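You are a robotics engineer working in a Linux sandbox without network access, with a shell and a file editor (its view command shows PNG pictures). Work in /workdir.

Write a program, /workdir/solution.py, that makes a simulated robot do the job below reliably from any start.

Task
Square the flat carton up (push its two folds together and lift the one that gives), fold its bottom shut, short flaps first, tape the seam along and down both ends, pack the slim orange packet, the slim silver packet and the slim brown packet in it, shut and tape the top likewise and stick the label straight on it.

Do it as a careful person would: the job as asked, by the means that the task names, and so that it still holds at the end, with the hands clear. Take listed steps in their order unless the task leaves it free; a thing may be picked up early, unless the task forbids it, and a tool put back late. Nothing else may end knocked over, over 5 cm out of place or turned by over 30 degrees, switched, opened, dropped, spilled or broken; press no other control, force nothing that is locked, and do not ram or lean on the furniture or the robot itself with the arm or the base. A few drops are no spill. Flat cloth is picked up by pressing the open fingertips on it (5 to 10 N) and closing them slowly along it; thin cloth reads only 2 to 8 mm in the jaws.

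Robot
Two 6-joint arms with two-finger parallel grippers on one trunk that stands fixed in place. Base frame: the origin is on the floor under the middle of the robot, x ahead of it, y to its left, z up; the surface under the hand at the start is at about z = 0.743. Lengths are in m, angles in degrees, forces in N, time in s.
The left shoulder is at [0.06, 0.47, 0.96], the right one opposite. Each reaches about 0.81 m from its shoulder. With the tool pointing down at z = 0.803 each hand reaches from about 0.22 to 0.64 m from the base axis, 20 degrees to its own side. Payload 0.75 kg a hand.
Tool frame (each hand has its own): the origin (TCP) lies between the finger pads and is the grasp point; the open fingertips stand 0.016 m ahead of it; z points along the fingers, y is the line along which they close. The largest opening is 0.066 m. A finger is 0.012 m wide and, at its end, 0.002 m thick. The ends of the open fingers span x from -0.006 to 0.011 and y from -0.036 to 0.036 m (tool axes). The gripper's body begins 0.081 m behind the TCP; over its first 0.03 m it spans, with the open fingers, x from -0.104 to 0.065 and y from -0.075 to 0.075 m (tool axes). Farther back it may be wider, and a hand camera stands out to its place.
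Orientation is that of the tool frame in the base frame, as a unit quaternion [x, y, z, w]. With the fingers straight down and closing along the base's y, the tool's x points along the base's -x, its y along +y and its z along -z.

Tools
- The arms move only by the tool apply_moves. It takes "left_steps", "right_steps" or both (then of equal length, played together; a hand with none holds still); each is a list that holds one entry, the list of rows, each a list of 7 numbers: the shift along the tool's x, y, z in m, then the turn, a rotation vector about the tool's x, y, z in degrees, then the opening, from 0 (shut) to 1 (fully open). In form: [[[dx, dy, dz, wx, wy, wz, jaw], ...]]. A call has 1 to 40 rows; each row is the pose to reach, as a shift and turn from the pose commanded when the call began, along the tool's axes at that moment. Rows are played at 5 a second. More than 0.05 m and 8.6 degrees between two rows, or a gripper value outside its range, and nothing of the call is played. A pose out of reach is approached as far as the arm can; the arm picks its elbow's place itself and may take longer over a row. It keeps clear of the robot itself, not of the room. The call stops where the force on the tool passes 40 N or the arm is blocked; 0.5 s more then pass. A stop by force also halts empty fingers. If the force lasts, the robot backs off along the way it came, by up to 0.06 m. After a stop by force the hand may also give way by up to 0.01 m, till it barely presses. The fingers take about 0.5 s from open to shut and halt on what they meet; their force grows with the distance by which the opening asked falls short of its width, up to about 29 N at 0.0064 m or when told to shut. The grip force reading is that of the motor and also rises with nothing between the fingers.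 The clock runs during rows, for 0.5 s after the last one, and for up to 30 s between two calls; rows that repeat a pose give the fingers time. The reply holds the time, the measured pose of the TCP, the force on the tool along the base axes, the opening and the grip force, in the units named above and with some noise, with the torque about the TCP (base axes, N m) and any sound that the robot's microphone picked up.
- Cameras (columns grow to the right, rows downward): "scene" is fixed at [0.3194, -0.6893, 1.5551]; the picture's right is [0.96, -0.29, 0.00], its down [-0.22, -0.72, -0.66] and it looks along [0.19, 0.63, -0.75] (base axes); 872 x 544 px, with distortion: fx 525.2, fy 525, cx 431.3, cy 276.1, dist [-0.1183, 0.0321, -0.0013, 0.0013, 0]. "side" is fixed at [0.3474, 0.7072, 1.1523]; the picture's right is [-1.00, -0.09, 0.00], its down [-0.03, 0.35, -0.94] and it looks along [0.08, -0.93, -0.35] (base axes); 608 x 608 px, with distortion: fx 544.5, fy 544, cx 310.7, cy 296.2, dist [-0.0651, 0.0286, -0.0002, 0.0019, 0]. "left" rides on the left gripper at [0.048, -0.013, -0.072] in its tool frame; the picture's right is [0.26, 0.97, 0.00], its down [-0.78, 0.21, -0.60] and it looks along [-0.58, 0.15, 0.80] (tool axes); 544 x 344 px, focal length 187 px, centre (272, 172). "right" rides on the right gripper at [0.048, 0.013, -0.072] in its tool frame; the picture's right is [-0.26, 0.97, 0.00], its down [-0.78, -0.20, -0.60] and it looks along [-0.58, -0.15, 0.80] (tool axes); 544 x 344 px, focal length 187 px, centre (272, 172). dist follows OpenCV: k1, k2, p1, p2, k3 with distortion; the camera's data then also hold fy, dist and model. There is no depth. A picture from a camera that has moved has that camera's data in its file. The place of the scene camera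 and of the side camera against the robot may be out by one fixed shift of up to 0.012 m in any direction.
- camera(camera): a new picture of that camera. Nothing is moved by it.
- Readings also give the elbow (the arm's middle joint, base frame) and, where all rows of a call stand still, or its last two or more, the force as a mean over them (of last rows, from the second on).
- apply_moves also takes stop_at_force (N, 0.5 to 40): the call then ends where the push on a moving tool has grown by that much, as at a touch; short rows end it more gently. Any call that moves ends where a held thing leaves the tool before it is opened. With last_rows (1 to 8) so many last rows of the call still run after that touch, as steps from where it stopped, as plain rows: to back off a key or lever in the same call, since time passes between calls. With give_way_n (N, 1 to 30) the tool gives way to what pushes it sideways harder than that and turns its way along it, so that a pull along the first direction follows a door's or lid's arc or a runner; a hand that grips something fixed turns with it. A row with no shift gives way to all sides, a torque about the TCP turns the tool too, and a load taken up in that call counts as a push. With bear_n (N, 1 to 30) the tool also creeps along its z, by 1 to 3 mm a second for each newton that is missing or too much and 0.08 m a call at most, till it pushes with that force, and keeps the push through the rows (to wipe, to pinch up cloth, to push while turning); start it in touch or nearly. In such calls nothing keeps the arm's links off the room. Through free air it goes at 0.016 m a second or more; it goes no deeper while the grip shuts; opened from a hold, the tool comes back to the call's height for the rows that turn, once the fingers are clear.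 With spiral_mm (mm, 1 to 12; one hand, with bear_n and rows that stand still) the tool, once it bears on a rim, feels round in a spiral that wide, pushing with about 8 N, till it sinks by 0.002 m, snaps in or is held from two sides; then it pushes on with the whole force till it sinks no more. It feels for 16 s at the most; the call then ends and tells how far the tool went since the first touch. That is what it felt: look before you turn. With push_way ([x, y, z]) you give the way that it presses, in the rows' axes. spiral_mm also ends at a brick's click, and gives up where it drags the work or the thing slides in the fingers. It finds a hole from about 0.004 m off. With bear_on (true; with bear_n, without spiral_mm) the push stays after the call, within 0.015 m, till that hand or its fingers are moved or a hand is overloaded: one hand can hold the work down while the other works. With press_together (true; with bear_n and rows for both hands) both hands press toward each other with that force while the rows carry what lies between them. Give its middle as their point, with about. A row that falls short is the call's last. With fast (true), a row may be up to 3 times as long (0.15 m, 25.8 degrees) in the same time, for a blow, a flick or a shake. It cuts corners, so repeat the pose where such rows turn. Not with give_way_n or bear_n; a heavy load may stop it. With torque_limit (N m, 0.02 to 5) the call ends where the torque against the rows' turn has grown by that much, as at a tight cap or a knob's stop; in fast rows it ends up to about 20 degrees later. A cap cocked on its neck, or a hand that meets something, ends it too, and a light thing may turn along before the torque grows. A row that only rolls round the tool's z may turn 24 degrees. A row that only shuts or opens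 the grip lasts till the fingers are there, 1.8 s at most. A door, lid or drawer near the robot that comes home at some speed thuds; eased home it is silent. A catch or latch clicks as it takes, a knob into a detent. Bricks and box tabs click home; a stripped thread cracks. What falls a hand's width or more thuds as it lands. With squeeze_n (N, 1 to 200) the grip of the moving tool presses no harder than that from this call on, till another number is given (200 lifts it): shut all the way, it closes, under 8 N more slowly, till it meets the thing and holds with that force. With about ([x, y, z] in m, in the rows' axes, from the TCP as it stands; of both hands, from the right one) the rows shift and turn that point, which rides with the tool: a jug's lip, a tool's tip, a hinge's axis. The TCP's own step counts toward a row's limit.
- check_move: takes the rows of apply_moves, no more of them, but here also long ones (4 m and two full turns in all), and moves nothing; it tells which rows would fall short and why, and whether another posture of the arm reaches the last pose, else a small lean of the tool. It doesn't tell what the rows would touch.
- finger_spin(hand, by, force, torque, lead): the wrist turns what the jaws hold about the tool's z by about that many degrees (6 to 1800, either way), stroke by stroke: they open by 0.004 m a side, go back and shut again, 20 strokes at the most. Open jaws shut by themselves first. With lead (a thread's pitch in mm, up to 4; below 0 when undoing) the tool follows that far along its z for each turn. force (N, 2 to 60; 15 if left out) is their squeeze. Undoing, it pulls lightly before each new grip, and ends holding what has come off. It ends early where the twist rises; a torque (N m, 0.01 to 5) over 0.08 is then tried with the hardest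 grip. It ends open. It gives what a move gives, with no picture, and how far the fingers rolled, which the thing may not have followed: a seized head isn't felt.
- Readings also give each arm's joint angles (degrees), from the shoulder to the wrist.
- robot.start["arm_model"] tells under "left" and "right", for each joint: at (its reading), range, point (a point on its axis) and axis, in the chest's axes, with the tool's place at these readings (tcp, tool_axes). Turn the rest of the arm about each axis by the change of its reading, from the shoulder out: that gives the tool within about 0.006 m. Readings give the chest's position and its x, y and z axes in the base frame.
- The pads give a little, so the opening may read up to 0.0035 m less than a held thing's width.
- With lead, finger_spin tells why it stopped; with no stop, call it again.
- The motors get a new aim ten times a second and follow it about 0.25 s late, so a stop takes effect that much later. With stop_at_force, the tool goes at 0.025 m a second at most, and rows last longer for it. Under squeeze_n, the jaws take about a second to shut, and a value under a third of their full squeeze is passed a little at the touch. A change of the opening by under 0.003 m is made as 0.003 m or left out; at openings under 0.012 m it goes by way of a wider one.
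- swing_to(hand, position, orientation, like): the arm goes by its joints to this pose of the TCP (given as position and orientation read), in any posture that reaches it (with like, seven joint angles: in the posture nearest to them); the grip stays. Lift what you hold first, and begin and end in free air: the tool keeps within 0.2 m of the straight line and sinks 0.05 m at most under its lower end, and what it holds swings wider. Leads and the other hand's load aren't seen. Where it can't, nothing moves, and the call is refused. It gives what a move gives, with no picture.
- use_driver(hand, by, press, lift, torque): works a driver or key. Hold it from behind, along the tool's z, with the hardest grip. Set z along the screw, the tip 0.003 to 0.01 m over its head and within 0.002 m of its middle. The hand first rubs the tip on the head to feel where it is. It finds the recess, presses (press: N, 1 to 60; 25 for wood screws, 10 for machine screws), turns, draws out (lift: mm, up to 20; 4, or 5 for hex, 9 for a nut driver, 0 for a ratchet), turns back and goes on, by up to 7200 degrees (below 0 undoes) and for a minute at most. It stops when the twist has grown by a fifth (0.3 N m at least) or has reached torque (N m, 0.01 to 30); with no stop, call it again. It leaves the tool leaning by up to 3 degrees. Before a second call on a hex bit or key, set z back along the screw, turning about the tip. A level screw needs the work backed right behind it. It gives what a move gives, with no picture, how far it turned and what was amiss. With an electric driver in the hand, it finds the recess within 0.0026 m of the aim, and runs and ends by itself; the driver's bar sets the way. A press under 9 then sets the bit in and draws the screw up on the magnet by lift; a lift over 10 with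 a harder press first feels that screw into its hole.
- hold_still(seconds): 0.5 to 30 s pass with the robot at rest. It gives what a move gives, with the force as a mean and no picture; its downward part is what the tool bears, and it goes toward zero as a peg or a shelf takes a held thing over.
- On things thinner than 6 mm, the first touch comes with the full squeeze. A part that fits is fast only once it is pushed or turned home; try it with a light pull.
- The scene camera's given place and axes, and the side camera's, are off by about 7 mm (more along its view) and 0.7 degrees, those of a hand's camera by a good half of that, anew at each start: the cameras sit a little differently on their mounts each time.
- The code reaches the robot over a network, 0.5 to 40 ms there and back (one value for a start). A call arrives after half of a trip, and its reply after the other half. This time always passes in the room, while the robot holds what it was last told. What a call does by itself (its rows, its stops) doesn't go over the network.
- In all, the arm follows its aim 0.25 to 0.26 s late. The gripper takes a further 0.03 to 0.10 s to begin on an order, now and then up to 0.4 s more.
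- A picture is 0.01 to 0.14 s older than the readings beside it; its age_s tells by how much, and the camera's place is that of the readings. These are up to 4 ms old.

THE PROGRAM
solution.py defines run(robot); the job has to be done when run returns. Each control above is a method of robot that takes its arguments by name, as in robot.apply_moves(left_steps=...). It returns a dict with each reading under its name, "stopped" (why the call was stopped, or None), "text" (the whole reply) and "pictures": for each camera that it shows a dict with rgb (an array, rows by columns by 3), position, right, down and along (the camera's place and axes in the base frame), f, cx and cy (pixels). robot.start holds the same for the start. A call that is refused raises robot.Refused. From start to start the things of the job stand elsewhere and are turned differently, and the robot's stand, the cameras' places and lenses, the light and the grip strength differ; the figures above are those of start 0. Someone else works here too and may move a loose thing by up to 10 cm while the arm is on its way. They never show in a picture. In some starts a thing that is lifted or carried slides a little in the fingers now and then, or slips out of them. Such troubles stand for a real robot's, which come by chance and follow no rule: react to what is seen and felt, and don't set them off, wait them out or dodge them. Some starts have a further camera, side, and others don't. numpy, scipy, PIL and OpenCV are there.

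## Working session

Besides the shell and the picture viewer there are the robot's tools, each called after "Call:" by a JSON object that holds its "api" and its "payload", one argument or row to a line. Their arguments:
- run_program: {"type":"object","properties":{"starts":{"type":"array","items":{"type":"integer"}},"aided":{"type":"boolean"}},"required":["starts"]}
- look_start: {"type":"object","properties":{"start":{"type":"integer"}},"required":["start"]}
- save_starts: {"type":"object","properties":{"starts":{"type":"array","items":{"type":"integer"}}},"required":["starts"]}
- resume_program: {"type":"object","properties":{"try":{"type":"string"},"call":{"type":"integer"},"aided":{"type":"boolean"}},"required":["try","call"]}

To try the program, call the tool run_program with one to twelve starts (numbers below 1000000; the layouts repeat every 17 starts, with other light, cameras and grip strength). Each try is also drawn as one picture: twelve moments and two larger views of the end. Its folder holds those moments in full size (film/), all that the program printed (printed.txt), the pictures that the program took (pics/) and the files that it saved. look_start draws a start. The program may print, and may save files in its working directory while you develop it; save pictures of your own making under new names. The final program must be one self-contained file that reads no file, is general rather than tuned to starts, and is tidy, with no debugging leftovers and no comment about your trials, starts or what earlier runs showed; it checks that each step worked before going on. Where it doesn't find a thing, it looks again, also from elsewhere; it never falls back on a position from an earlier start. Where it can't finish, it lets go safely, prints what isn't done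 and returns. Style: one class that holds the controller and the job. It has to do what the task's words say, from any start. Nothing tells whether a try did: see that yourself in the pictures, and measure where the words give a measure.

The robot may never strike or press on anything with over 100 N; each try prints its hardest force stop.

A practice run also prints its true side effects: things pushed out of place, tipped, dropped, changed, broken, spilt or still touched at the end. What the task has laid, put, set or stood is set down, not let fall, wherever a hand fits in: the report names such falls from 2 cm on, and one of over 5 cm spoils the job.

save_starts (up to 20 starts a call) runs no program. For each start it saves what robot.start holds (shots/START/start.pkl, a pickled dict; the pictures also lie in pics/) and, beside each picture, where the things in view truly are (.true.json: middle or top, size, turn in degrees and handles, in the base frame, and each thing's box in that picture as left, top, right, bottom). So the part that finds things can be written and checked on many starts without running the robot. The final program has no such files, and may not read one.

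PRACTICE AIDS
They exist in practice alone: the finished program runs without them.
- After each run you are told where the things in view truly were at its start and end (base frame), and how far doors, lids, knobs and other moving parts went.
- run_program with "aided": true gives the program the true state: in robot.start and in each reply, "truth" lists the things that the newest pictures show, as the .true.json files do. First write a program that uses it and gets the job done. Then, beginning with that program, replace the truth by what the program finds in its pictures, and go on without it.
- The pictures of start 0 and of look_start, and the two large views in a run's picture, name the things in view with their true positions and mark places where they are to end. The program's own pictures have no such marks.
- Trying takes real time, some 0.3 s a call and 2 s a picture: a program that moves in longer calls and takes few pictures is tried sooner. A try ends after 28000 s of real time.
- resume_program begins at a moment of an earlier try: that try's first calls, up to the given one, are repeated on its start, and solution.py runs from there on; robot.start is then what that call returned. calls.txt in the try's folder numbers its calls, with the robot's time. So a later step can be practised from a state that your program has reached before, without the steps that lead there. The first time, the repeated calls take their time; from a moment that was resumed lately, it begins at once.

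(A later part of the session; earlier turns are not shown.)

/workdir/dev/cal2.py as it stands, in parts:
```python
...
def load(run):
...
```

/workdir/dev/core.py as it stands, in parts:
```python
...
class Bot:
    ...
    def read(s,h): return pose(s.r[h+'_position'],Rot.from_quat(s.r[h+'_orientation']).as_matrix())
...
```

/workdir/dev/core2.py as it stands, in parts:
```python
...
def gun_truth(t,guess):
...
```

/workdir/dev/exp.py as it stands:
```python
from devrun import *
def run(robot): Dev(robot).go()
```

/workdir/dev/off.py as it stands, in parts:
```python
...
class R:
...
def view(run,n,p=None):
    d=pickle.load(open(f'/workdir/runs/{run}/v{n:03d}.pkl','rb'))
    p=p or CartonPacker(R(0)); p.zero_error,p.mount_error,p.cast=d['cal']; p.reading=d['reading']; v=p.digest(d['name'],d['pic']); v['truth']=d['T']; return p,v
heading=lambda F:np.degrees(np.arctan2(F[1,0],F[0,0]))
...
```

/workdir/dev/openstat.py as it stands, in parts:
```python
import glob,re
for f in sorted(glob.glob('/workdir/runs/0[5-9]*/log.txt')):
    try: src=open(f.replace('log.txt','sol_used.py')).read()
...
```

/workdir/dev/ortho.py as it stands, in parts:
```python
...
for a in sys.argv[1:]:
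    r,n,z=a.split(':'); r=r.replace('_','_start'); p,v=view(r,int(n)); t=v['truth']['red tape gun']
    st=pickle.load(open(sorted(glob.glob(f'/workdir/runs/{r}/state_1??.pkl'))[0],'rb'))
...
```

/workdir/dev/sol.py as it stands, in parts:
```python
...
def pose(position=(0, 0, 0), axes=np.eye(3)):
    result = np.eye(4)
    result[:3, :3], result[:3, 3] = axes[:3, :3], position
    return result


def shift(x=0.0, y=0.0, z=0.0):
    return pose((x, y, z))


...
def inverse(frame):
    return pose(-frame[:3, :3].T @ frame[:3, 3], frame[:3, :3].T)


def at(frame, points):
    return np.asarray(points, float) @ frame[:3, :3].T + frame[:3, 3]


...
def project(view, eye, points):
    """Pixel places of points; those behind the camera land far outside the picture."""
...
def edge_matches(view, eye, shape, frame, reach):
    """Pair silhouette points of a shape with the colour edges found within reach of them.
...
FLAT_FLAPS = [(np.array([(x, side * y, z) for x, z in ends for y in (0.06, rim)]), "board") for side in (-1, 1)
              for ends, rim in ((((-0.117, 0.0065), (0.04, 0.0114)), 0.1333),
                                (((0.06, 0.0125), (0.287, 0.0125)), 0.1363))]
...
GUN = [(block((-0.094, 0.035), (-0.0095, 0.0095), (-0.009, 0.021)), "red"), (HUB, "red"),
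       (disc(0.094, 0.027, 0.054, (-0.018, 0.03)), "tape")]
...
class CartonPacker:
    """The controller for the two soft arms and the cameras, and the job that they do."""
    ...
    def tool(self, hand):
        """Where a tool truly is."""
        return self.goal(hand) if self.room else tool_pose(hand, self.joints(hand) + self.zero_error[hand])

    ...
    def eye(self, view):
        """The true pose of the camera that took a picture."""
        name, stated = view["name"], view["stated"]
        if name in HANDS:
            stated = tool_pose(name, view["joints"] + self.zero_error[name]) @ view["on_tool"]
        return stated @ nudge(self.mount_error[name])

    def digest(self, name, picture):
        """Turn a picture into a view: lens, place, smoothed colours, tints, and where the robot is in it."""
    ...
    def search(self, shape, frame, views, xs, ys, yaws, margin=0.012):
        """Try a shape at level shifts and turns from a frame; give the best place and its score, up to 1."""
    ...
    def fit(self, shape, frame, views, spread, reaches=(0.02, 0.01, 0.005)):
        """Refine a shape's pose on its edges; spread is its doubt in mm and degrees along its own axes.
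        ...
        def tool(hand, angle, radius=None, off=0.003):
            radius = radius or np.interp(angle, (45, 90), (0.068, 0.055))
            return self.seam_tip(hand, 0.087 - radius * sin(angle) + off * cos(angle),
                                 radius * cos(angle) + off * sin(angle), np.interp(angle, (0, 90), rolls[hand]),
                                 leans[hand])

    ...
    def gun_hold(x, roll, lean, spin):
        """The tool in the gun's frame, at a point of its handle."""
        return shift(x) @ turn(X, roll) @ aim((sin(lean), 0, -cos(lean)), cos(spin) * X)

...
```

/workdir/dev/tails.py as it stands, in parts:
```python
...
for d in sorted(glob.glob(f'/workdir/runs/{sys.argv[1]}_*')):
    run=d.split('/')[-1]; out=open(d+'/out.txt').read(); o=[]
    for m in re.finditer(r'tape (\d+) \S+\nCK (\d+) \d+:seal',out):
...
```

View /workdir/v/m.png

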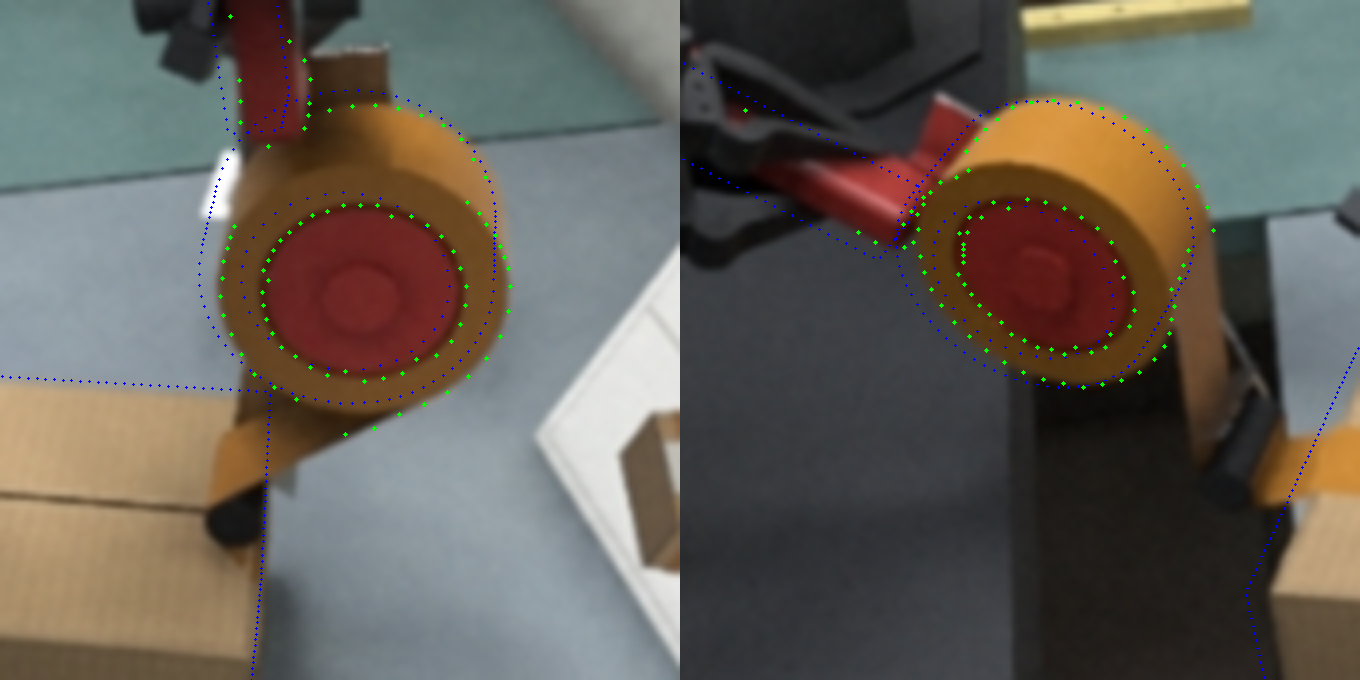

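```bash
cd /workdir/dev; sed -n 172,292p sol.py
```

```text
# ---------------------------------------------------------------- pictures

def project(view, eye, points):
    """Pixel places of points; those behind the camera land far outside the picture."""
    local = at(inverse(eye), points)
    depth = np.maximum(local[..., 2], 1e-3)
    x, y = local[..., 0] / depth, local[..., 1] / depth
    k1, k2, p1, p2, k3 = view["dist"]
    r2 = np.minimum(x * x + y * y, 2.0)
    gain = 1 + r2 * (k1 + r2 * (k2 + r2 * k3))
    bent = [x * gain + 2 * p1 * x * y + p2 * (r2 + 2 * x * x), y * gain + 2 * p2 * x * y + p1 * (r2 + 2 * y * y)]
    return np.stack(bent, axis=-1) * view["focus"] + view["centre"] + 1e5 * (local[..., 2:] < 1e-3)


def sample(image, pixels):
    """Bilinear values at a two-dimensional array of pixel places; 0 outside."""
    return cv2.remap(image, np.clip(pixels - 0.5, -9, 9999).astype(np.float32), None, cv2.INTER_LINEAR)


def outline(corners, eye, spacing=0.008):
    """Points along the silhouette of a convex body seen from eye, with their edges' and outward ways."""
    rays = corners - eye
    toward = np.clip(eye, corners.min(axis=0), corners.max(axis=0)) - eye + 1e-6
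    flat = rays @ aim(toward, (0.3, 0.5, 0.8))[:3, :3]
    ring = corners[cv2.convexHull((flat[:, :2] / flat[:, 2:]).astype(np.float32), returnPoints=False)[:, 0]]
    points, along = [], []
    for start, end in zip(ring, np.roll(ring, 1, axis=0)):
        count = max(1, int(np.linalg.norm(end - start) / spacing))
        points += [start + (end - start) * (k + 0.5) / count for k in range(count)]
        along += [unit(end - start)] * count
    points, along = np.array(points), np.array(along)
    out = unit(np.cross(along, points - eye))
    return points, along, out * np.sign(np.sum(out * (points - corners.mean(axis=0)), axis=1))[:, None]


def filled(mask):
    """A mask with each of its patches grown to its convex hull, over any highlight within."""
    result = np.zeros(mask.shape, np.uint8)
    for contour in cv2.findContours(mask.astype(np.uint8), cv2.RETR_EXTERNAL, cv2.CHAIN_APPROX_SIMPLE)[0]:
        cv2.fillConvexPoly(result, cv2.convexHull(contour), 1)
    return result > 0


def colour_map(view, colour):
    """+1 where a picture shows that colour, -1 where it shows another, 0 where the robot hides it."""
    if colour not in view:
        red, yellow, light = view["tint"][..., 0], view["tint"][..., 1], view["rgb"][..., 0]
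        foil, warmth = (red > 0.33 + yellow / 5) & (yellow > 0.35 * red), red + yellow - view["table tint"]
        bright = light > min(232, 1.22 * view["table light"])
        tests = {
            "board": lambda: (yellow > 0.22) & (red > 0.12) & (red < np.minimum(yellow + 0.03, 0.35 + yellow / 4)),
            "tape": lambda: (red < 0.58) & np.where(bright, yellow > red + 0.24, (yellow > 0.56) & (red > 0.3)),
            "red": lambda: (red > np.where(bright, 0.25, 0.45)) & (yellow < 0.3 * red),
            "orange": lambda: filled(foil & ((yellow > np.minimum(red + 0.1, 0.8)) | (light > view["table light"]))),
            "brown": lambda: foil & (yellow < np.minimum(red + 0.1, 0.8)),
            "silver": lambda: (warmth > 0.035) & (warmth < 0.2) & (light > 60) & ~view["robot"],
            "white": lambda: (warmth > 0.035) & (warmth < 0.25) & (light > 130),
            "pale": lambda: (warmth < 0.42) & ~view["robot"],
        }
        glare = bright & ((warmth < 0.2) | (light > 232))
        view[colour] = np.select([tests[colour](), glare, view["robot"]], np.float32([1, GLARE.get(colour, -1), 0]),
                                 np.float32(-1))
    return view[colour]


def likeness(view, eye, shape, frame, shifts, margin):
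    """For each shift of a frame: how well, up to 1, a shape's colours end at its silhouette."""
    scores = []
    for corners, colour in shape:
        points, _, out = outline(corners, at(inverse(frame), eye[:3, 3]), 0.006 + margin)
        inside, outside = (sample(colour_map(view, colour), project(view, eye, shifts[:, None] + ring))
                           for ring in at(frame, [points - margin * out, points + margin * out]))
        scores.append(inside - np.maximum(outside, 0))
    return np.maximum(np.hstack(scores).mean(axis=1), -0.1)


def edge_matches(view, eye, shape, frame, reach):
    """Pair silhouette points of a shape with the colour edges found within reach of them.

    Gives the points in the shape's frame, the edges' pixels, and their outward normals.
    """
    found = []
    for corners, colour in shape:
        points, along, out = outline(corners, at(inverse(frame), eye[:3, 3]))
        pixels, ahead, beside = (project(view, eye, at(frame, points + 0.001 * way)) for way in (0, along, out))
        normals = unit((ahead - pixels)[:, ::-1] * (1, -1))
        scale = np.sum((beside - pixels) * normals, axis=1) * 1000
        normals *= np.sign(scale)[:, None]
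        limit = np.clip(reach * np.abs(scale), 2.5, 50)[:, None]
        steps = np.arange(-np.ceil(limit.max()) - 4, np.ceil(limit.max()) + 4.1, 0.5)
        probes = pixels[:, None] + steps[:, None] * normals[:, None]
        member, rgb = sample(colour_map(view, colour), probes), sample(view["rgb"], probes)
        contrast = np.linalg.norm(rgb[:, 6:-10] - rgb[:, 10:-6], axis=2)
        border = (member[:, 4:-12] > 0) & (member[:, 13:-3] < -0.5) & (member[:, 16:] < -0.5)
        steps = steps[8:-8]
        score = contrast * border * (np.abs(steps) < limit) * (1 - 0.4 * np.abs(steps) / limit)
        best = np.clip(score.argmax(axis=1), 1, len(steps) - 2)
        rows = np.arange(len(best))
        before, peak, after = (contrast[rows, best + k] for k in (-1, 0, 1))
        offset = steps[best] + 0.25 * np.clip((after - before) / np.maximum(2 * peak - before - after, 1e-3), -1, 1)
        good = score[rows, best] > 8
        found.append((points[good], (pixels + offset[:, None] * normals)[good], normals[good]))
    return [np.vstack(column) for column in zip(*found)]


def misfit(view, eye, frame, matches):
    points, pixels, normals = matches
    return np.sum((project(view, eye, at(frame, points)) - pixels) * normals, axis=1)


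# ---------------------------------------------------------------- shapes: lists of (convex body, colour)

TABLE_TOP = block(np.arange(0.34, 0.7, 0.02), np.arange(-0.2, 0.3, 0.02), (0.74,))

# The flat carton's frame lies under the middle of its lowest long wall, x toward the fold that gives.
FLAT_SHEET = [(block((-0.118, 0.288), (-RIM, RIM), (0.01,)), "board")]
FLAT_FLAPS = [(np.array([(x, side * y, z) for x, z in ends for y in (0.06, rim)]), "board") for side in (-1, 1)
              for ends, rim in ((((-0.117, 0.0065), (0.04, 0.0114)), 0.1333),
                                (((0.06, 0.0125), (0.287, 0.0125)), 0.1363))]
```

```bash
cd /workdir/dev; cat > scenecal_collect.py <<'EOF'
from off import *
from core2 import gun_truth
import re
out={}
for d in sorted(sum([glob.glob(f'/workdir/runs/{r}_start*') for r in ('076','077','078','079','080','081','082','086','088','093','094','107')],[])):
    run=d.split('/')[-1]
    try: txt=open(d+'/out.txt').read()
    except Exception: continue
    m=re.search(r'CK (\d+) 0:',txt); holds=[int(x) for x in re.findall(r'  hold (\d+)',txt)]
    if not m or len(holds)<4: continue
    ck=int(m[1]); st=pickle.load(open(f'{d}/state_{ck}.pkl','rb'))
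    if 'mount_error' not in st: continue
    ns=[int(l.split()[0]) for l in open(d+'/log.txt') if l.strip().endswith(' scene') and int(l.split()[0])<=ck][-4:]
    flat=[]; gun=[]
    slim=lambda v:{k:v[k] for k in('name','stated','focus','centre','dist')}
    for n in ns:
        dd=pickle.load(open(f'{d}/v{n:03d}.pkl','rb')); p=CartonPacker(R(0)); p.zero_error,p.mount_error,p.cast=st['zero_error'],st['mount_error'],st['cast']; p.reading=dd['reading']; v=p.digest('scene',dd['pic'])
        flat.append((slim(v),edge_matches(v,p.eye(v),FLAT_FLAPS,st['flat'],.004)))
    for n in holds[:8]:
        p,v=view(run,n); T=v['truth']
        G=pose(st['offset'])@gun_truth(T['red tape gun'],p.tool('right')@inverse(p.gun_hold(0,0,50,0)))@shift(-.058,-.018,.023)
        F,sup=p.fit(GUN[1:],G,[v],(10,10,10,0,0,0),(.012,.006,.003))
        if sup>35: gun.append((at(G,(.094,.027,.015)),project(v,p.eye(v),at(F,(.094,.027,.015)))))
    out[run]=dict(flat=flat,gun=gun,F=st['flat'],mount=st['mount_error']['scene'],offset=st['offset'])
    print(run,len(gun),[len(m[1]) for _,m in flat],st['mount_error']['scene'].round(1),flush=True)
pickle.dump(out,open('/tmp/scenecal.pkl','wb'))
EOF
./py scenecal_collect.py 2>&1 | tail -50
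```

```text
076_start33 7 [131, 131, 131, 131] [-9.2  9.4 -8.2 -0.4 -0.4  0.3]
076_start36 7 [100, 130, 101, 130] [-1.2  1.9 10.9 -0.1  0.1  0.2]
082_start43 2 [95, 130, 93, 130] [ 3.8  2.3 13.8  0.2 -0.8 -0.6]
082_start44 2 [103, 131, 103, 130] [ 3.1  5.3 -2.9 -0.1 -0.3 -0.9]
082_start45 4 [89, 131, 103, 131] [-4.1 -3.1  3.7 -0.4 -0.3 -0.5]
082_start46 8 [131, 131, 131, 131] [ 0.8  5.3 -7.3  0.3  0.2  0.2]
082_start47 8 [131, 131, 131, 131] [17.2 -3.8 -1.7 -0.7  0.3 -0.2]
082_start49 8 [118, 121, 111, 118] [ 5.6 -0.9 -0.1  0.1 -0.2 -0.8]
082_start50 8 [131, 88, 131, 85] [-1.9  6.6 -1.3 -0.1  0.3 -0.1]
082_start51 8 [131, 131, 131, 131] [ 7.3  1.9 12.4  0.1 -0.1 -0.6]
086_start1003 8 [131, 103, 131, 103] [ 2.9 -0.9  0.3 -0.2  0.   0.2]
086_start1015 8 [127, 90, 128, 83] [ 5.4  0.7 12.2 -0.4  0.3  0.6]
088_start56 4 [131, 123, 128, 124] [-5.9  8.1  2.  -0.4 -0.3  0. ]
088_start59 4 [131, 129, 131, 121] [-0.2 -4.  -3.5  0.4 -0.9 -0.5]
093_start62 8 [131, 111, 129, 110] [ 3.6  3.8  6.6  0.3 -0.8  0.2]
093_start63 2 [95, 107, 92, 108] [ 4.4 10.2  7.6 -0.3  0.5  0.5]
093_start64 8 [131, 131, 131, 131] [ 8.1 -0.5 10.5  0.4 -0.1  0.6]
093_start66 8 [103, 131, 102, 131] [ 2.1  5.  20.8 -0.1 -1.  -0.4]
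093_start67 8 [131, 86, 131, 86] [4.9 3.2 4.5 0.8 0.2 0.1]
093_start68 6 [131, 110, 131, 111] [ 9.7  4.7 24.6 -0.6 -0.7 -0.5]
093_start69 2 [100, 130, 99, 131] [-4.4  2.2 13.5 -0.4 -0.  -0.7]
094_start65 8 [131, 116, 129, 116] [10.1  3.  11.5 -0.4 -0.7 -0.8]
094_start72 1 [111, 96, 111, 101] [ 0.5  9.7 10.5 -0.3  0.3 -0.2]
094_start75 2 [88, 128, 89, 125] [-0.   5.6 -7.7 -0.3 -0.3 -0.6]
094_start77 2 [111, 130, 107, 130] [ 7.1  7.  -1.3 -0.1  0.2 -0.7]
094_start81 8 [131, 131, 131, 131] [ 6.4  8.2 13.  -0.5 -0.1  0. ]
094_start82 2 [126, 124, 124, 124] [ 2.5 12.8 -1.3  0.4 -0.3 -0.4]
107_start83 8 [120, 131, 118, 131] [ 0.8 -1.6  3.   0.4 -1.  -0.4]
107_start87 8 [131, 128, 131, 127] [19.8  0.7 29.6  0.3 -0.6  0.7]
107_start95 8 [127, 131, 125, 131] [ 3.8 -0.8 18.8 -0.2 -1.2 -0.4]
107_start97 2 [94, 114, 91, 114] [ 0.   1.7 15.2  0.  -0.   0.1]
```

```bash
cd /workdir; ls; ls dev | head -100; wc -l dev/sol.py; cat solution.py
```

```text
dev
pics
runs
shots
solution.py
start0
v
L
__pycache__
brief.sh
bu.py
cal.pkl
cal2.py
cal3.py
cal4.py
camfits.pkl
cm.py
col.py
core.py
core2.py
crop.py
dbx.py
devrun.py
drop.py
dry.py
dsum.sh
e.py
e1.py
e_tmp.py
ed.py
exp.py
exp_full.py
exp_tape2.py
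fit_cam.py
fit_cam2.py
fit_cam3.py
fit_cam4.py
fit_k.py
fit_servo.py
foldgap.py
full.py
gm.py
gs.py
gs2.py
gs3.py
gs4.py
gu.py
ib.py
ib2.py
last.sh
lay.py
log.txt
mc.py
montage.py
off.py
openstat.py
ortho.py
ou.py
outs.sh
park.py
pd.py
pd2.py
pd3.py
pd4.py
pd5.py
pd6.py
pdry.sh
pk.py
pk2.py
py
queue.json
redrop.py
res.py
scan14.py
scan14b.py
scanl.py
scanm.py
scenecal_collect.py
sf.py
show.py
show2.py
sol.py
sol_039.py
sol_045.py
sol_050.py
sol_055.py
sol_063.py
sol_066.py
sol_069.py
sol_071.py
sol_072.py
sol_080.py
sol_082.py
sol_086.py
sol_087.py
sol_093.py
sol_094.py
sol_096.py
sol_used.py
sp.py
stands.py
stub.py
t1.py
t2.py
t3.py
t4.py
t5.py
1600 dev/sol.py
import sys, traceback
def run(robot):
    sys.path.insert(0,'/workdir/dev')
    src=open('/workdir/dev/exp.py').read()
    open('exp_used.py','w').write(src)
    g={}
    out=sys.stdout; sys.stdout=open('out.txt','w',buffering=1)
    try:
        exec(compile(src,'exp.py','exec'),g)
        g['run'](robot)
    except Exception:
        print('EXC',[f'{f.name}:{f.lineno}' for f in traceback.extract_tb(sys.exc_info()[2])][2:],traceback.format_exc().splitlines()[-1][:200]); print(traceback.format_exc()[-80:],file=out)
    sys.stdout=out
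```

```bash
cd /workdir; sed -n 1,365p dev/sol.py
```

```text
"""Set up a flat carton, tape its bottom, pack it, tape its top and label it.

Lengths are in m, angles in degrees, forces in N; poses are 4 x 4 matrices in the base frame.
"""
import copy
import itertools

import cv2
import numpy as np
from scipy.optimize import least_squares
from scipy.spatial.transform import Rotation

HANDS = ("left", "right")
SIDE = {"left": 1, "right": -1}
X, Y, Z = np.eye(3)

# The arms: link lengths, joint limits, and how their soft joints yield.
UPPER_ARM, FOREARM, HAND_LENGTH, ELBOW_CROOK = 0.3059, 0.300, 0.1998, 11.23
JOINT_MIN = np.array([-174, -103, 24, -174, 4, -174])
JOINT_MAX = np.array([174, 69.5, 177, 174, 125, 174])
JOINT_SPARE = np.array([3, 3, 14, 20, 11, 10])
JOINT_SENSE = {"left": np.array([-1, 1, 1, -1, 1, -1]), "right": np.ones(6)}
SHOULDER = {hand: np.array([0.06, 0.47 * SIDE[hand], 0.96]) for hand in HANDS}
FRICTION_LAG = np.array([0.2, 0.68, 0.47, 0.24, 0.18, 0.35])
YIELD_PER_NM = np.array([0.68, 0.28, 0.38, 0.72, 0.15, 4.5])
SAG_PER_LEVER = np.array([[0, 0, 0, 0], [3.3, 1.7, 1.0, 0.2], [0, 1.7, 0.7, 0],
                          [0, 0, 2.5, 1.3], [0, 0, 1.6, 0.6], [0, 0, 0, -0.8]])
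FINGERTIP = np.array([0.003, 0, 0.016])
OPENING = 0.066
HAND_BODY = np.array([*itertools.product((-0.03, 0.03), (-0.075, -0.03, 0.03, 0.075), (-0.081, -0.11)),
                      *itertools.product((-0.11, -0.07, 0.066), (-0.021, 0.021), (-0.09, -0.125)),
                      *itertools.product((-0.035, 0.035), (-0.035, 0.035), (-0.16, -0.23)),
                      *((0, side * y, z) for side in (-1, 1) for y, z in ((0.055, -0.02), (0.073, -0.05)))])

# The carton, from its middle: outer half length and width, flap hinge, shut face, end of the open flaps.
HALF_LENGTH, HALF_WIDTH, HINGE, TAPED, RIM = 0.123, 0.088, 0.051, 0.053, 0.136
BOARD_TINT = np.array([0.23, 0.33])
GLARE = {"orange": 0.4, "brown": 0.2, "silver": 0.8, "white": 1, "pale": 0.5}
ON_THE_LEVEL = (30, 30, 0, 0, 0, 10)
LEANS = (10, 15, 5, 20, 0, -10, -20, 25, 30, 35, 40, 45)
FLAP_GRIPS = tuple(itertools.product((15, 0, 30, -15, -30), (0, 180), (0, -0.05)))
TURNING_GRIPS = tuple(itertools.product((12, 17, 22), (10, 20, 30, 40), (0, 25, -25)))
GUN_GRIPS = tuple(itertools.product((0, -0.065), (0, 20, -20), (0, 15, 30, -15, -30, 50), (180, 0)))
PACKET_GRIPS = tuple(itertools.product((0, 0.015, 0.03), (0, 180, 170, 190), (20, 24, 28)))
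LABEL_GRIPS = tuple(itertools.product((0, -10, 10, -20, 20, -30, 30, -40), (20, 25, 30)))
LOOKOUTS = {"left": ((0.3, 0.23, 0), (0.36, 0.35, 0.03), (0.44, 0.24, 0.08)),
            "right": ((0.4, -0.3, 0.04), (0.36, -0.5, 0.05), (0.46, -0.45, 0.09))}
NEARBY = np.arange(-0.13, 0.131, 0.01)


# ---------------------------------------------------------------- geometry

def sin(angle):
    return np.sin(np.radians(angle))


def cos(angle):
    return np.cos(np.radians(angle))


def unit(vectors):
    vectors = np.asarray(vectors, float)
    return vectors / (np.linalg.norm(vectors, axis=-1, keepdims=True) + 1e-12)


def pose(position=(0, 0, 0), axes=np.eye(3)):
    result = np.eye(4)
    result[:3, :3], result[:3, 3] = axes[:3, :3], position
    return result


def shift(x=0.0, y=0.0, z=0.0):
    return pose((x, y, z))


def turn(axis, angle=1.0):
    return pose(axes=cv2.Rodrigues(np.radians(angle) * np.asarray(axis, float))[0])


def nudge(six):
    """A small displacement given as a shift in mm and a rotation vector in degrees."""
    return pose(six[:3] / 1000, turn(six[3:]))


def inverse(frame):
    return pose(-frame[:3, :3].T @ frame[:3, 3], frame[:3, :3].T)


def at(frame, points):
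    return np.asarray(points, float) @ frame[:3, :3].T + frame[:3, 3]


def aim(z_way, x_way):
    """The orientation with its z along z_way and its x as near to x_way as can be."""
    z_way = unit(z_way)
    y_way = unit(np.cross(z_way, x_way))
    return pose(axes=np.stack([np.cross(y_way, z_way), y_way, z_way], axis=1))


def rotation_vector(frame):
    return Rotation.from_matrix(frame[:3, :3]).as_rotvec(degrees=True)


def gap(first, second):
    """Distance and angle between two poses."""
    step = inverse(first) @ second
    return np.linalg.norm(step[:3, 3]), np.linalg.norm(rotation_vector(step))


def blend(first, second, share):
    axes = first @ turn(rotation_vector(inverse(first) @ second), share)
    return pose(first[:3, 3] * (1 - share) + second[:3, 3] * share, axes)


def block(xs, ys, zs):
    return np.array(list(itertools.product(xs, ys, zs)), float)


def tip_at(frame, point, axes, finger=0):
    """The tool pose that puts the fingertips (or one open finger, +1 or -1) at a frame's point."""
    return frame @ pose(point, axes) @ pose(-FINGERTIP - finger * OPENING / 2 * Y)


# ---------------------------------------------------------------- kinematics

def arm_chain(hand, joints):
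    """Tool pose, and a point and the axis of each joint."""
    q = joints * JOINT_SENSE[hand]
    waist = turn(Z, q[0])
    elbow = SHOULDER[hand] + UPPER_ARM * (waist @ turn(Y, q[1] + ELBOW_CROOK))[:3, 2]
    forearm = waist @ turn(Y, q[1] + q[2]) @ turn(Z, q[3])
    wrist = elbow + FOREARM * forearm[:3, 2]
    tool = pose(wrist, forearm @ turn(Y, q[4]) @ turn(Z, q[5])) @ shift(z=HAND_LENGTH)
    points = np.array([SHOULDER[hand]] * 2 + [elbow] + [wrist] * 3)
    axes = np.array([Z, waist[:3, 1], waist[:3, 1], forearm[:3, 2], forearm[:3, 1], tool[:3, 2]])
    return tool, points, axes * JOINT_SENSE[hand][:, None]


def tool_pose(hand, joints):
    return arm_chain(hand, joints)[0]


def arm_joints(hand, tool):
    """Joint angles for a tool pose, limits aside; None beyond the arm's length."""
    wrist = tool[:3, 3] - HAND_LENGTH * tool[:3, 2] - SHOULDER[hand]
    span = np.linalg.norm(wrist)
    if not 0.05 < span < UPPER_ARM + FOREARM - 0.002:
        return None
    inner = np.degrees(np.arccos((UPPER_ARM**2 + FOREARM**2 - span**2) / (2 * UPPER_ARM * FOREARM)))
    rise = np.degrees(np.arccos((UPPER_ARM**2 + span**2 - FOREARM**2) / (2 * UPPER_ARM * span)))
    waist = np.degrees(np.arctan2(wrist[1], wrist[0]))
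    shoulder = np.degrees(np.arccos(wrist[2] / span)) - rise - ELBOW_CROOK
    elbow = 180 - inner + ELBOW_CROOK
    rest = inverse(turn(Z, waist) @ turn(Y, shoulder + elbow)) @ tool
    hand_angles = np.degrees([np.arctan2(rest[1, 2], rest[0, 2]), np.arccos(np.clip(rest[2, 2], -1, 1)),
                              np.arctan2(rest[2, 1], -rest[2, 0])])
    return np.array([waist, shoulder, elbow, *hand_angles]) * JOINT_SENSE[hand]


def arm_balls(hand, joints, opening):
    """Balls (x, y, z, radius) that enclose an arm."""
    tool, points, _ = arm_chain(hand, joints)
    rods = [(points[0] - 0.12 * Z, 0.09, points[0], 0.07), (points[0], 0.07, points[2], 0.08),
            (points[2], 0.06, points[3], 0.05), (points[3], 0.06, at(tool, -0.11 * Z), 0.05),
            (at(tool, (0, -0.06, -0.095)), 0.035, at(tool, (0, 0.06, -0.095)), 0.035),
            (at(tool, (-0.085, 0, -0.115)), 0.045, at(tool, (0.05, 0, -0.105)), 0.03)]
    rods += [(at(tool, FINGERTIP + side * opening / 2 * Y), 0.012,
              at(tool, (0, side * (opening / 2 + 0.025), -0.06)), 0.038) for side in (-1, 1)]
    return np.vstack([np.linspace([*a, r_a], [*b, r_b], 10) for a, r_a, b, r_b in rods])


# ---------------------------------------------------------------- pictures

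def project(view, eye, points):
    """Pixel places of points; those behind the camera land far outside the picture."""
    local = at(inverse(eye), points)
    depth = np.maximum(local[..., 2], 1e-3)
    x, y = local[..., 0] / depth, local[..., 1] / depth
    k1, k2, p1, p2, k3 = view["dist"]
    r2 = np.minimum(x * x + y * y, 2.0)
    gain = 1 + r2 * (k1 + r2 * (k2 + r2 * k3))
    bent = [x * gain + 2 * p1 * x * y + p2 * (r2 + 2 * x * x), y * gain + 2 * p2 * x * y + p1 * (r2 + 2 * y * y)]
    return np.stack(bent, axis=-1) * view["focus"] + view["centre"] + 1e5 * (local[..., 2:] < 1e-3)


def sample(image, pixels):
    """Bilinear values at a two-dimensional array of pixel places; 0 outside."""
    return cv2.remap(image, np.clip(pixels - 0.5, -9, 9999).astype(np.float32), None, cv2.INTER_LINEAR)


def outline(corners, eye, spacing=0.008):
    """Points along the silhouette of a convex body seen from eye, with their edges' and outward ways."""
    rays = corners - eye
    toward = np.clip(eye, corners.min(axis=0), corners.max(axis=0)) - eye + 1e-6
    flat = rays @ aim(toward, (0.3, 0.5, 0.8))[:3, :3]
    ring = corners[cv2.convexHull((flat[:, :2] / flat[:, 2:]).astype(np.float32), returnPoints=False)[:, 0]]
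    points, along = [], []
    for start, end in zip(ring, np.roll(ring, 1, axis=0)):
        count = max(1, int(np.linalg.norm(end - start) / spacing))
        points += [start + (end - start) * (k + 0.5) / count for k in range(count)]
        along += [unit(end - start)] * count
    points, along = np.array(points), np.array(along)
    out = unit(np.cross(along, points - eye))
    return points, along, out * np.sign(np.sum(out * (points - corners.mean(axis=0)), axis=1))[:, None]


def filled(mask):
    """A mask with each of its patches grown to its convex hull, over any highlight within."""
    result = np.zeros(mask.shape, np.uint8)
    for contour in cv2.findContours(mask.astype(np.uint8), cv2.RETR_EXTERNAL, cv2.CHAIN_APPROX_SIMPLE)[0]:
        cv2.fillConvexPoly(result, cv2.convexHull(contour), 1)
    return result > 0


def colour_map(view, colour):
    """+1 where a picture shows that colour, -1 where it shows another, 0 where the robot hides it."""
    if colour not in view:
        red, yellow, light = view["tint"][..., 0], view["tint"][..., 1], view["rgb"][..., 0]
        foil, warmth = (red > 0.33 + yellow / 5) & (yellow > 0.35 * red), red + yellow - view["table tint"]
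        bright = light > min(232, 1.22 * view["table light"])
        tests = {
            "board": lambda: (yellow > 0.22) & (red > 0.12) & (red < np.minimum(yellow + 0.03, 0.35 + yellow / 4)),
            "tape": lambda: (red < 0.58) & np.where(bright, yellow > red + 0.24, (yellow > 0.56) & (red > 0.3)),
            "red": lambda: (red > np.where(bright, 0.25, 0.45)) & (yellow < 0.3 * red),
            "orange": lambda: filled(foil & ((yellow > np.minimum(red + 0.1, 0.8)) | (light > view["table light"]))),
            "brown": lambda: foil & (yellow < np.minimum(red + 0.1, 0.8)),
            "silver": lambda: (warmth > 0.035) & (warmth < 0.2) & (light > 60) & ~view["robot"],
            "white": lambda: (warmth > 0.035) & (warmth < 0.25) & (light > 130),
            "pale": lambda: (warmth < 0.42) & ~view["robot"],
        }
        glare = bright & ((warmth < 0.2) | (light > 232))
        view[colour] = np.select([tests[colour](), glare, view["robot"]], np.float32([1, GLARE.get(colour, -1), 0]),
                                 np.float32(-1))
    return view[colour]


def likeness(view, eye, shape, frame, shifts, margin):
    """For each shift of a frame: how well, up to 1, a shape's colours end at its silhouette."""
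    scores = []
    for corners, colour in shape:
        points, _, out = outline(corners, at(inverse(frame), eye[:3, 3]), 0.006 + margin)
        inside, outside = (sample(colour_map(view, colour), project(view, eye, shifts[:, None] + ring))
                           for ring in at(frame, [points - margin * out, points + margin * out]))
        scores.append(inside - np.maximum(outside, 0))
    return np.maximum(np.hstack(scores).mean(axis=1), -0.1)


def edge_matches(view, eye, shape, frame, reach):
    """Pair silhouette points of a shape with the colour edges found within reach of them.

    Gives the points in the shape's frame, the edges' pixels, and their outward normals.
    """
    found = []
    for corners, colour in shape:
        points, along, out = outline(corners, at(inverse(frame), eye[:3, 3]))
        pixels, ahead, beside = (project(view, eye, at(frame, points + 0.001 * way)) for way in (0, along, out))
        normals = unit((ahead - pixels)[:, ::-1] * (1, -1))
        scale = np.sum((beside - pixels) * normals, axis=1) * 1000
        normals *= np.sign(scale)[:, None]
        limit = np.clip(reach * np.abs(scale), 2.5, 50)[:, None]
        steps = np.arange(-np.ceil(limit.max()) - 4, np.ceil(limit.max()) + 4.1, 0.5)
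        probes = pixels[:, None] + steps[:, None] * normals[:, None]
        member, rgb = sample(colour_map(view, colour), probes), sample(view["rgb"], probes)
        contrast = np.linalg.norm(rgb[:, 6:-10] - rgb[:, 10:-6], axis=2)
        border = (member[:, 4:-12] > 0) & (member[:, 13:-3] < -0.5) & (member[:, 16:] < -0.5)
        steps = steps[8:-8]
        score = contrast * border * (np.abs(steps) < limit) * (1 - 0.4 * np.abs(steps) / limit)
        best = np.clip(score.argmax(axis=1), 1, len(steps) - 2)
        rows = np.arange(len(best))
        before, peak, after = (contrast[rows, best + k] for k in (-1, 0, 1))
        offset = steps[best] + 0.25 * np.clip((after - before) / np.maximum(2 * peak - before - after, 1e-3), -1, 1)
        good = score[rows, best] > 8
        found.append((points[good], (pixels + offset[:, None] * normals)[good], normals[good]))
    return [np.vstack(column) for column in zip(*found)]


def misfit(view, eye, frame, matches):
    points, pixels, normals = matches
    return np.sum((project(view, eye, at(frame, points)) - pixels) * normals, axis=1)


# ---------------------------------------------------------------- shapes: lists of (convex body, colour)

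TABLE_TOP = block(np.arange(0.34, 0.7, 0.02), np.arange(-0.2, 0.3, 0.02), (0.74,))

# The flat carton's frame lies under the middle of its lowest long wall, x toward the fold that gives.
FLAT_SHEET = [(block((-0.118, 0.288), (-RIM, RIM), (0.01,)), "board")]
FLAT_FLAPS = [(np.array([(x, side * y, z) for x, z in ends for y in (0.06, rim)]), "board") for side in (-1, 1)
              for ends, rim in ((((-0.117, 0.0065), (0.04, 0.0114)), 0.1333),
                                (((0.06, 0.0125), (0.287, 0.0125)), 0.1363))]


def lying_tube(skew):
    """The carton on its side, its end walls at this angle to the table."""
    lean, height = 0.173 * cos(skew), 0.003 + 0.173 * sin(skew)
    ends = np.array([-HALF_LENGTH, HALF_LENGTH])
    return [(np.vstack([block(ends, (-RIM, RIM), (0,)), block(ends + lean, (-RIM, RIM), (height,))]), "board")]


def standing_box(below, flaps_up):
    """The carton on end, with all four upper flaps standing, only the two long ones, or none."""
    ends = (-HALF_LENGTH, HALF_LENGTH)
    shape = [(block(ends, (-HALF_WIDTH, HALF_WIDTH), (-below, RIM if flaps_up == 4 else HINGE)), "board")]
    if flaps_up == 2:
        shape += [(block(ends, (side * HALF_WIDTH,), (HINGE, RIM)), "board") for side in (-1, 1)]
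    return shape


def disc(x, y, radius, zs):
    return np.array([(x + radius * cos(angle), y + radius * sin(angle), z) for angle in range(0, 360, 10) for z in zs])


# The tape gun's frame lies where the fingers take its handle, x toward its nose, z up while it lies on the table.
# Its first two parts, the handle and the hub, show in any light; upside down, a plate hides most of the hub.
# After a fall it may also stand on the rim of its roll, propped by its nose or by the heel of its handle.
HUB = disc(0.094, 0.027, 0.038, (0.031,))
GUN = [(block((-0.094, 0.035), (-0.0095, 0.0095), (-0.009, 0.021)), "red"), (HUB, "red"),
       (disc(0.094, 0.027, 0.054, (-0.018, 0.03)), "tape")]
GUN_UPSIDE_DOWN = [(block((-0.094, 0.018), (-0.0095, 0.0095), (-0.009, 0.021)), "red"),
                   (HUB[HUB[:, 1] > 0.039] * (1, -1, 1), "red")]
GUN_ON_EDGE = [[(at(shift(0, -0.006, z) @ turn(Y, pitch) @ turn(X, -90), body), colour) for body, colour in GUN]
               for z, pitch in ((0.107, 35), (0.021, -22))]
GUN_HEIGHT, GUN_SAG = 0.023, 50
ROLLER = np.array([0.1995, -0.0325, 0.006])

# A packet's frame lies under its middle, the label's in its middle with the free end toward -x.
PACKET = np.vstack([block((-0.063, 0.063), (-0.025, 0.025), (0.0115,)),
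                    block((-0.054, 0.054), (-0.021, 0.021), (0.002, 0.021))])
LABEL = block((-0.057, 0.057), (-0.038, 0.038), (0,))
LABEL_HEIGHT = 0.075
LABEL_PLACE = shift(-0.025, -0.04, TAPED)


class CartonPacker:
    """The controller for the two soft arms and the cameras, and the job that they do."""

    def __init__(self, robot):
        self.robot = robot
        self.reading = robot.start
        self.fixed_cameras = [name for name in robot.start["pictures"] if name not in HANDS]
        self.zero_error = {hand: np.zeros(6) for hand in HANDS}
        self.mount_error = {name: np.zeros(6) for name in (*HANDS, *self.fixed_cameras)}
        self.cast = {name: np.array([-0.03, 0.01]) for name in self.mount_error}
        self.jaw = {hand: 1.0 for hand in HANDS}
        self.ordered, self.target, self.trend, self.trim, self.push, self.pushing = {}, {}, {}, {}, {}, {}
        self.take_over()
        self.obstacles = {hand + " shoulder": (pose(SHOULDER[hand]), np.array([0.08, 0.08, 0.13])) for hand in HANDS}
        self.obstacles["stand"] = (shift(z=0.415), np.array([0.18, 0.65, 0.415]))
        self.room = None        # while a step is rehearsed: the least room that each arm has had
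        self.tries = 0          # how often the present step has failed
        self.trouble = ""       # what went wrong with it last
        self.way_back = {}      # for a hand that has lifted something: the poses by which it is set down again
        self.table = 0.74       # height of the table
        self.flat = None        # frame of the carton while it lies
        self.skew = 2.0         # angle of its walls while it lies
        self.box = None         # frame of the carton's middle once it stands, x along the seam
        self.flaps_up = 4       # how many of its upper flaps stand
        self.spot = None        # where both hands can work on the box
        self.clearing = None    # where there is room to turn it over
        self.gun = None         # where the tape gun lies
        self.gun_shape = GUN    # how it looks, by the face that is up
        self.gun_home = None    # where it lay at first
        self.gun_ready = None   # where the arm can lift it level
        self.hold = None        # the right tool in the gun's frame, while it holds the gun
        self.packet = None      # where the packet lies that is being packed
```

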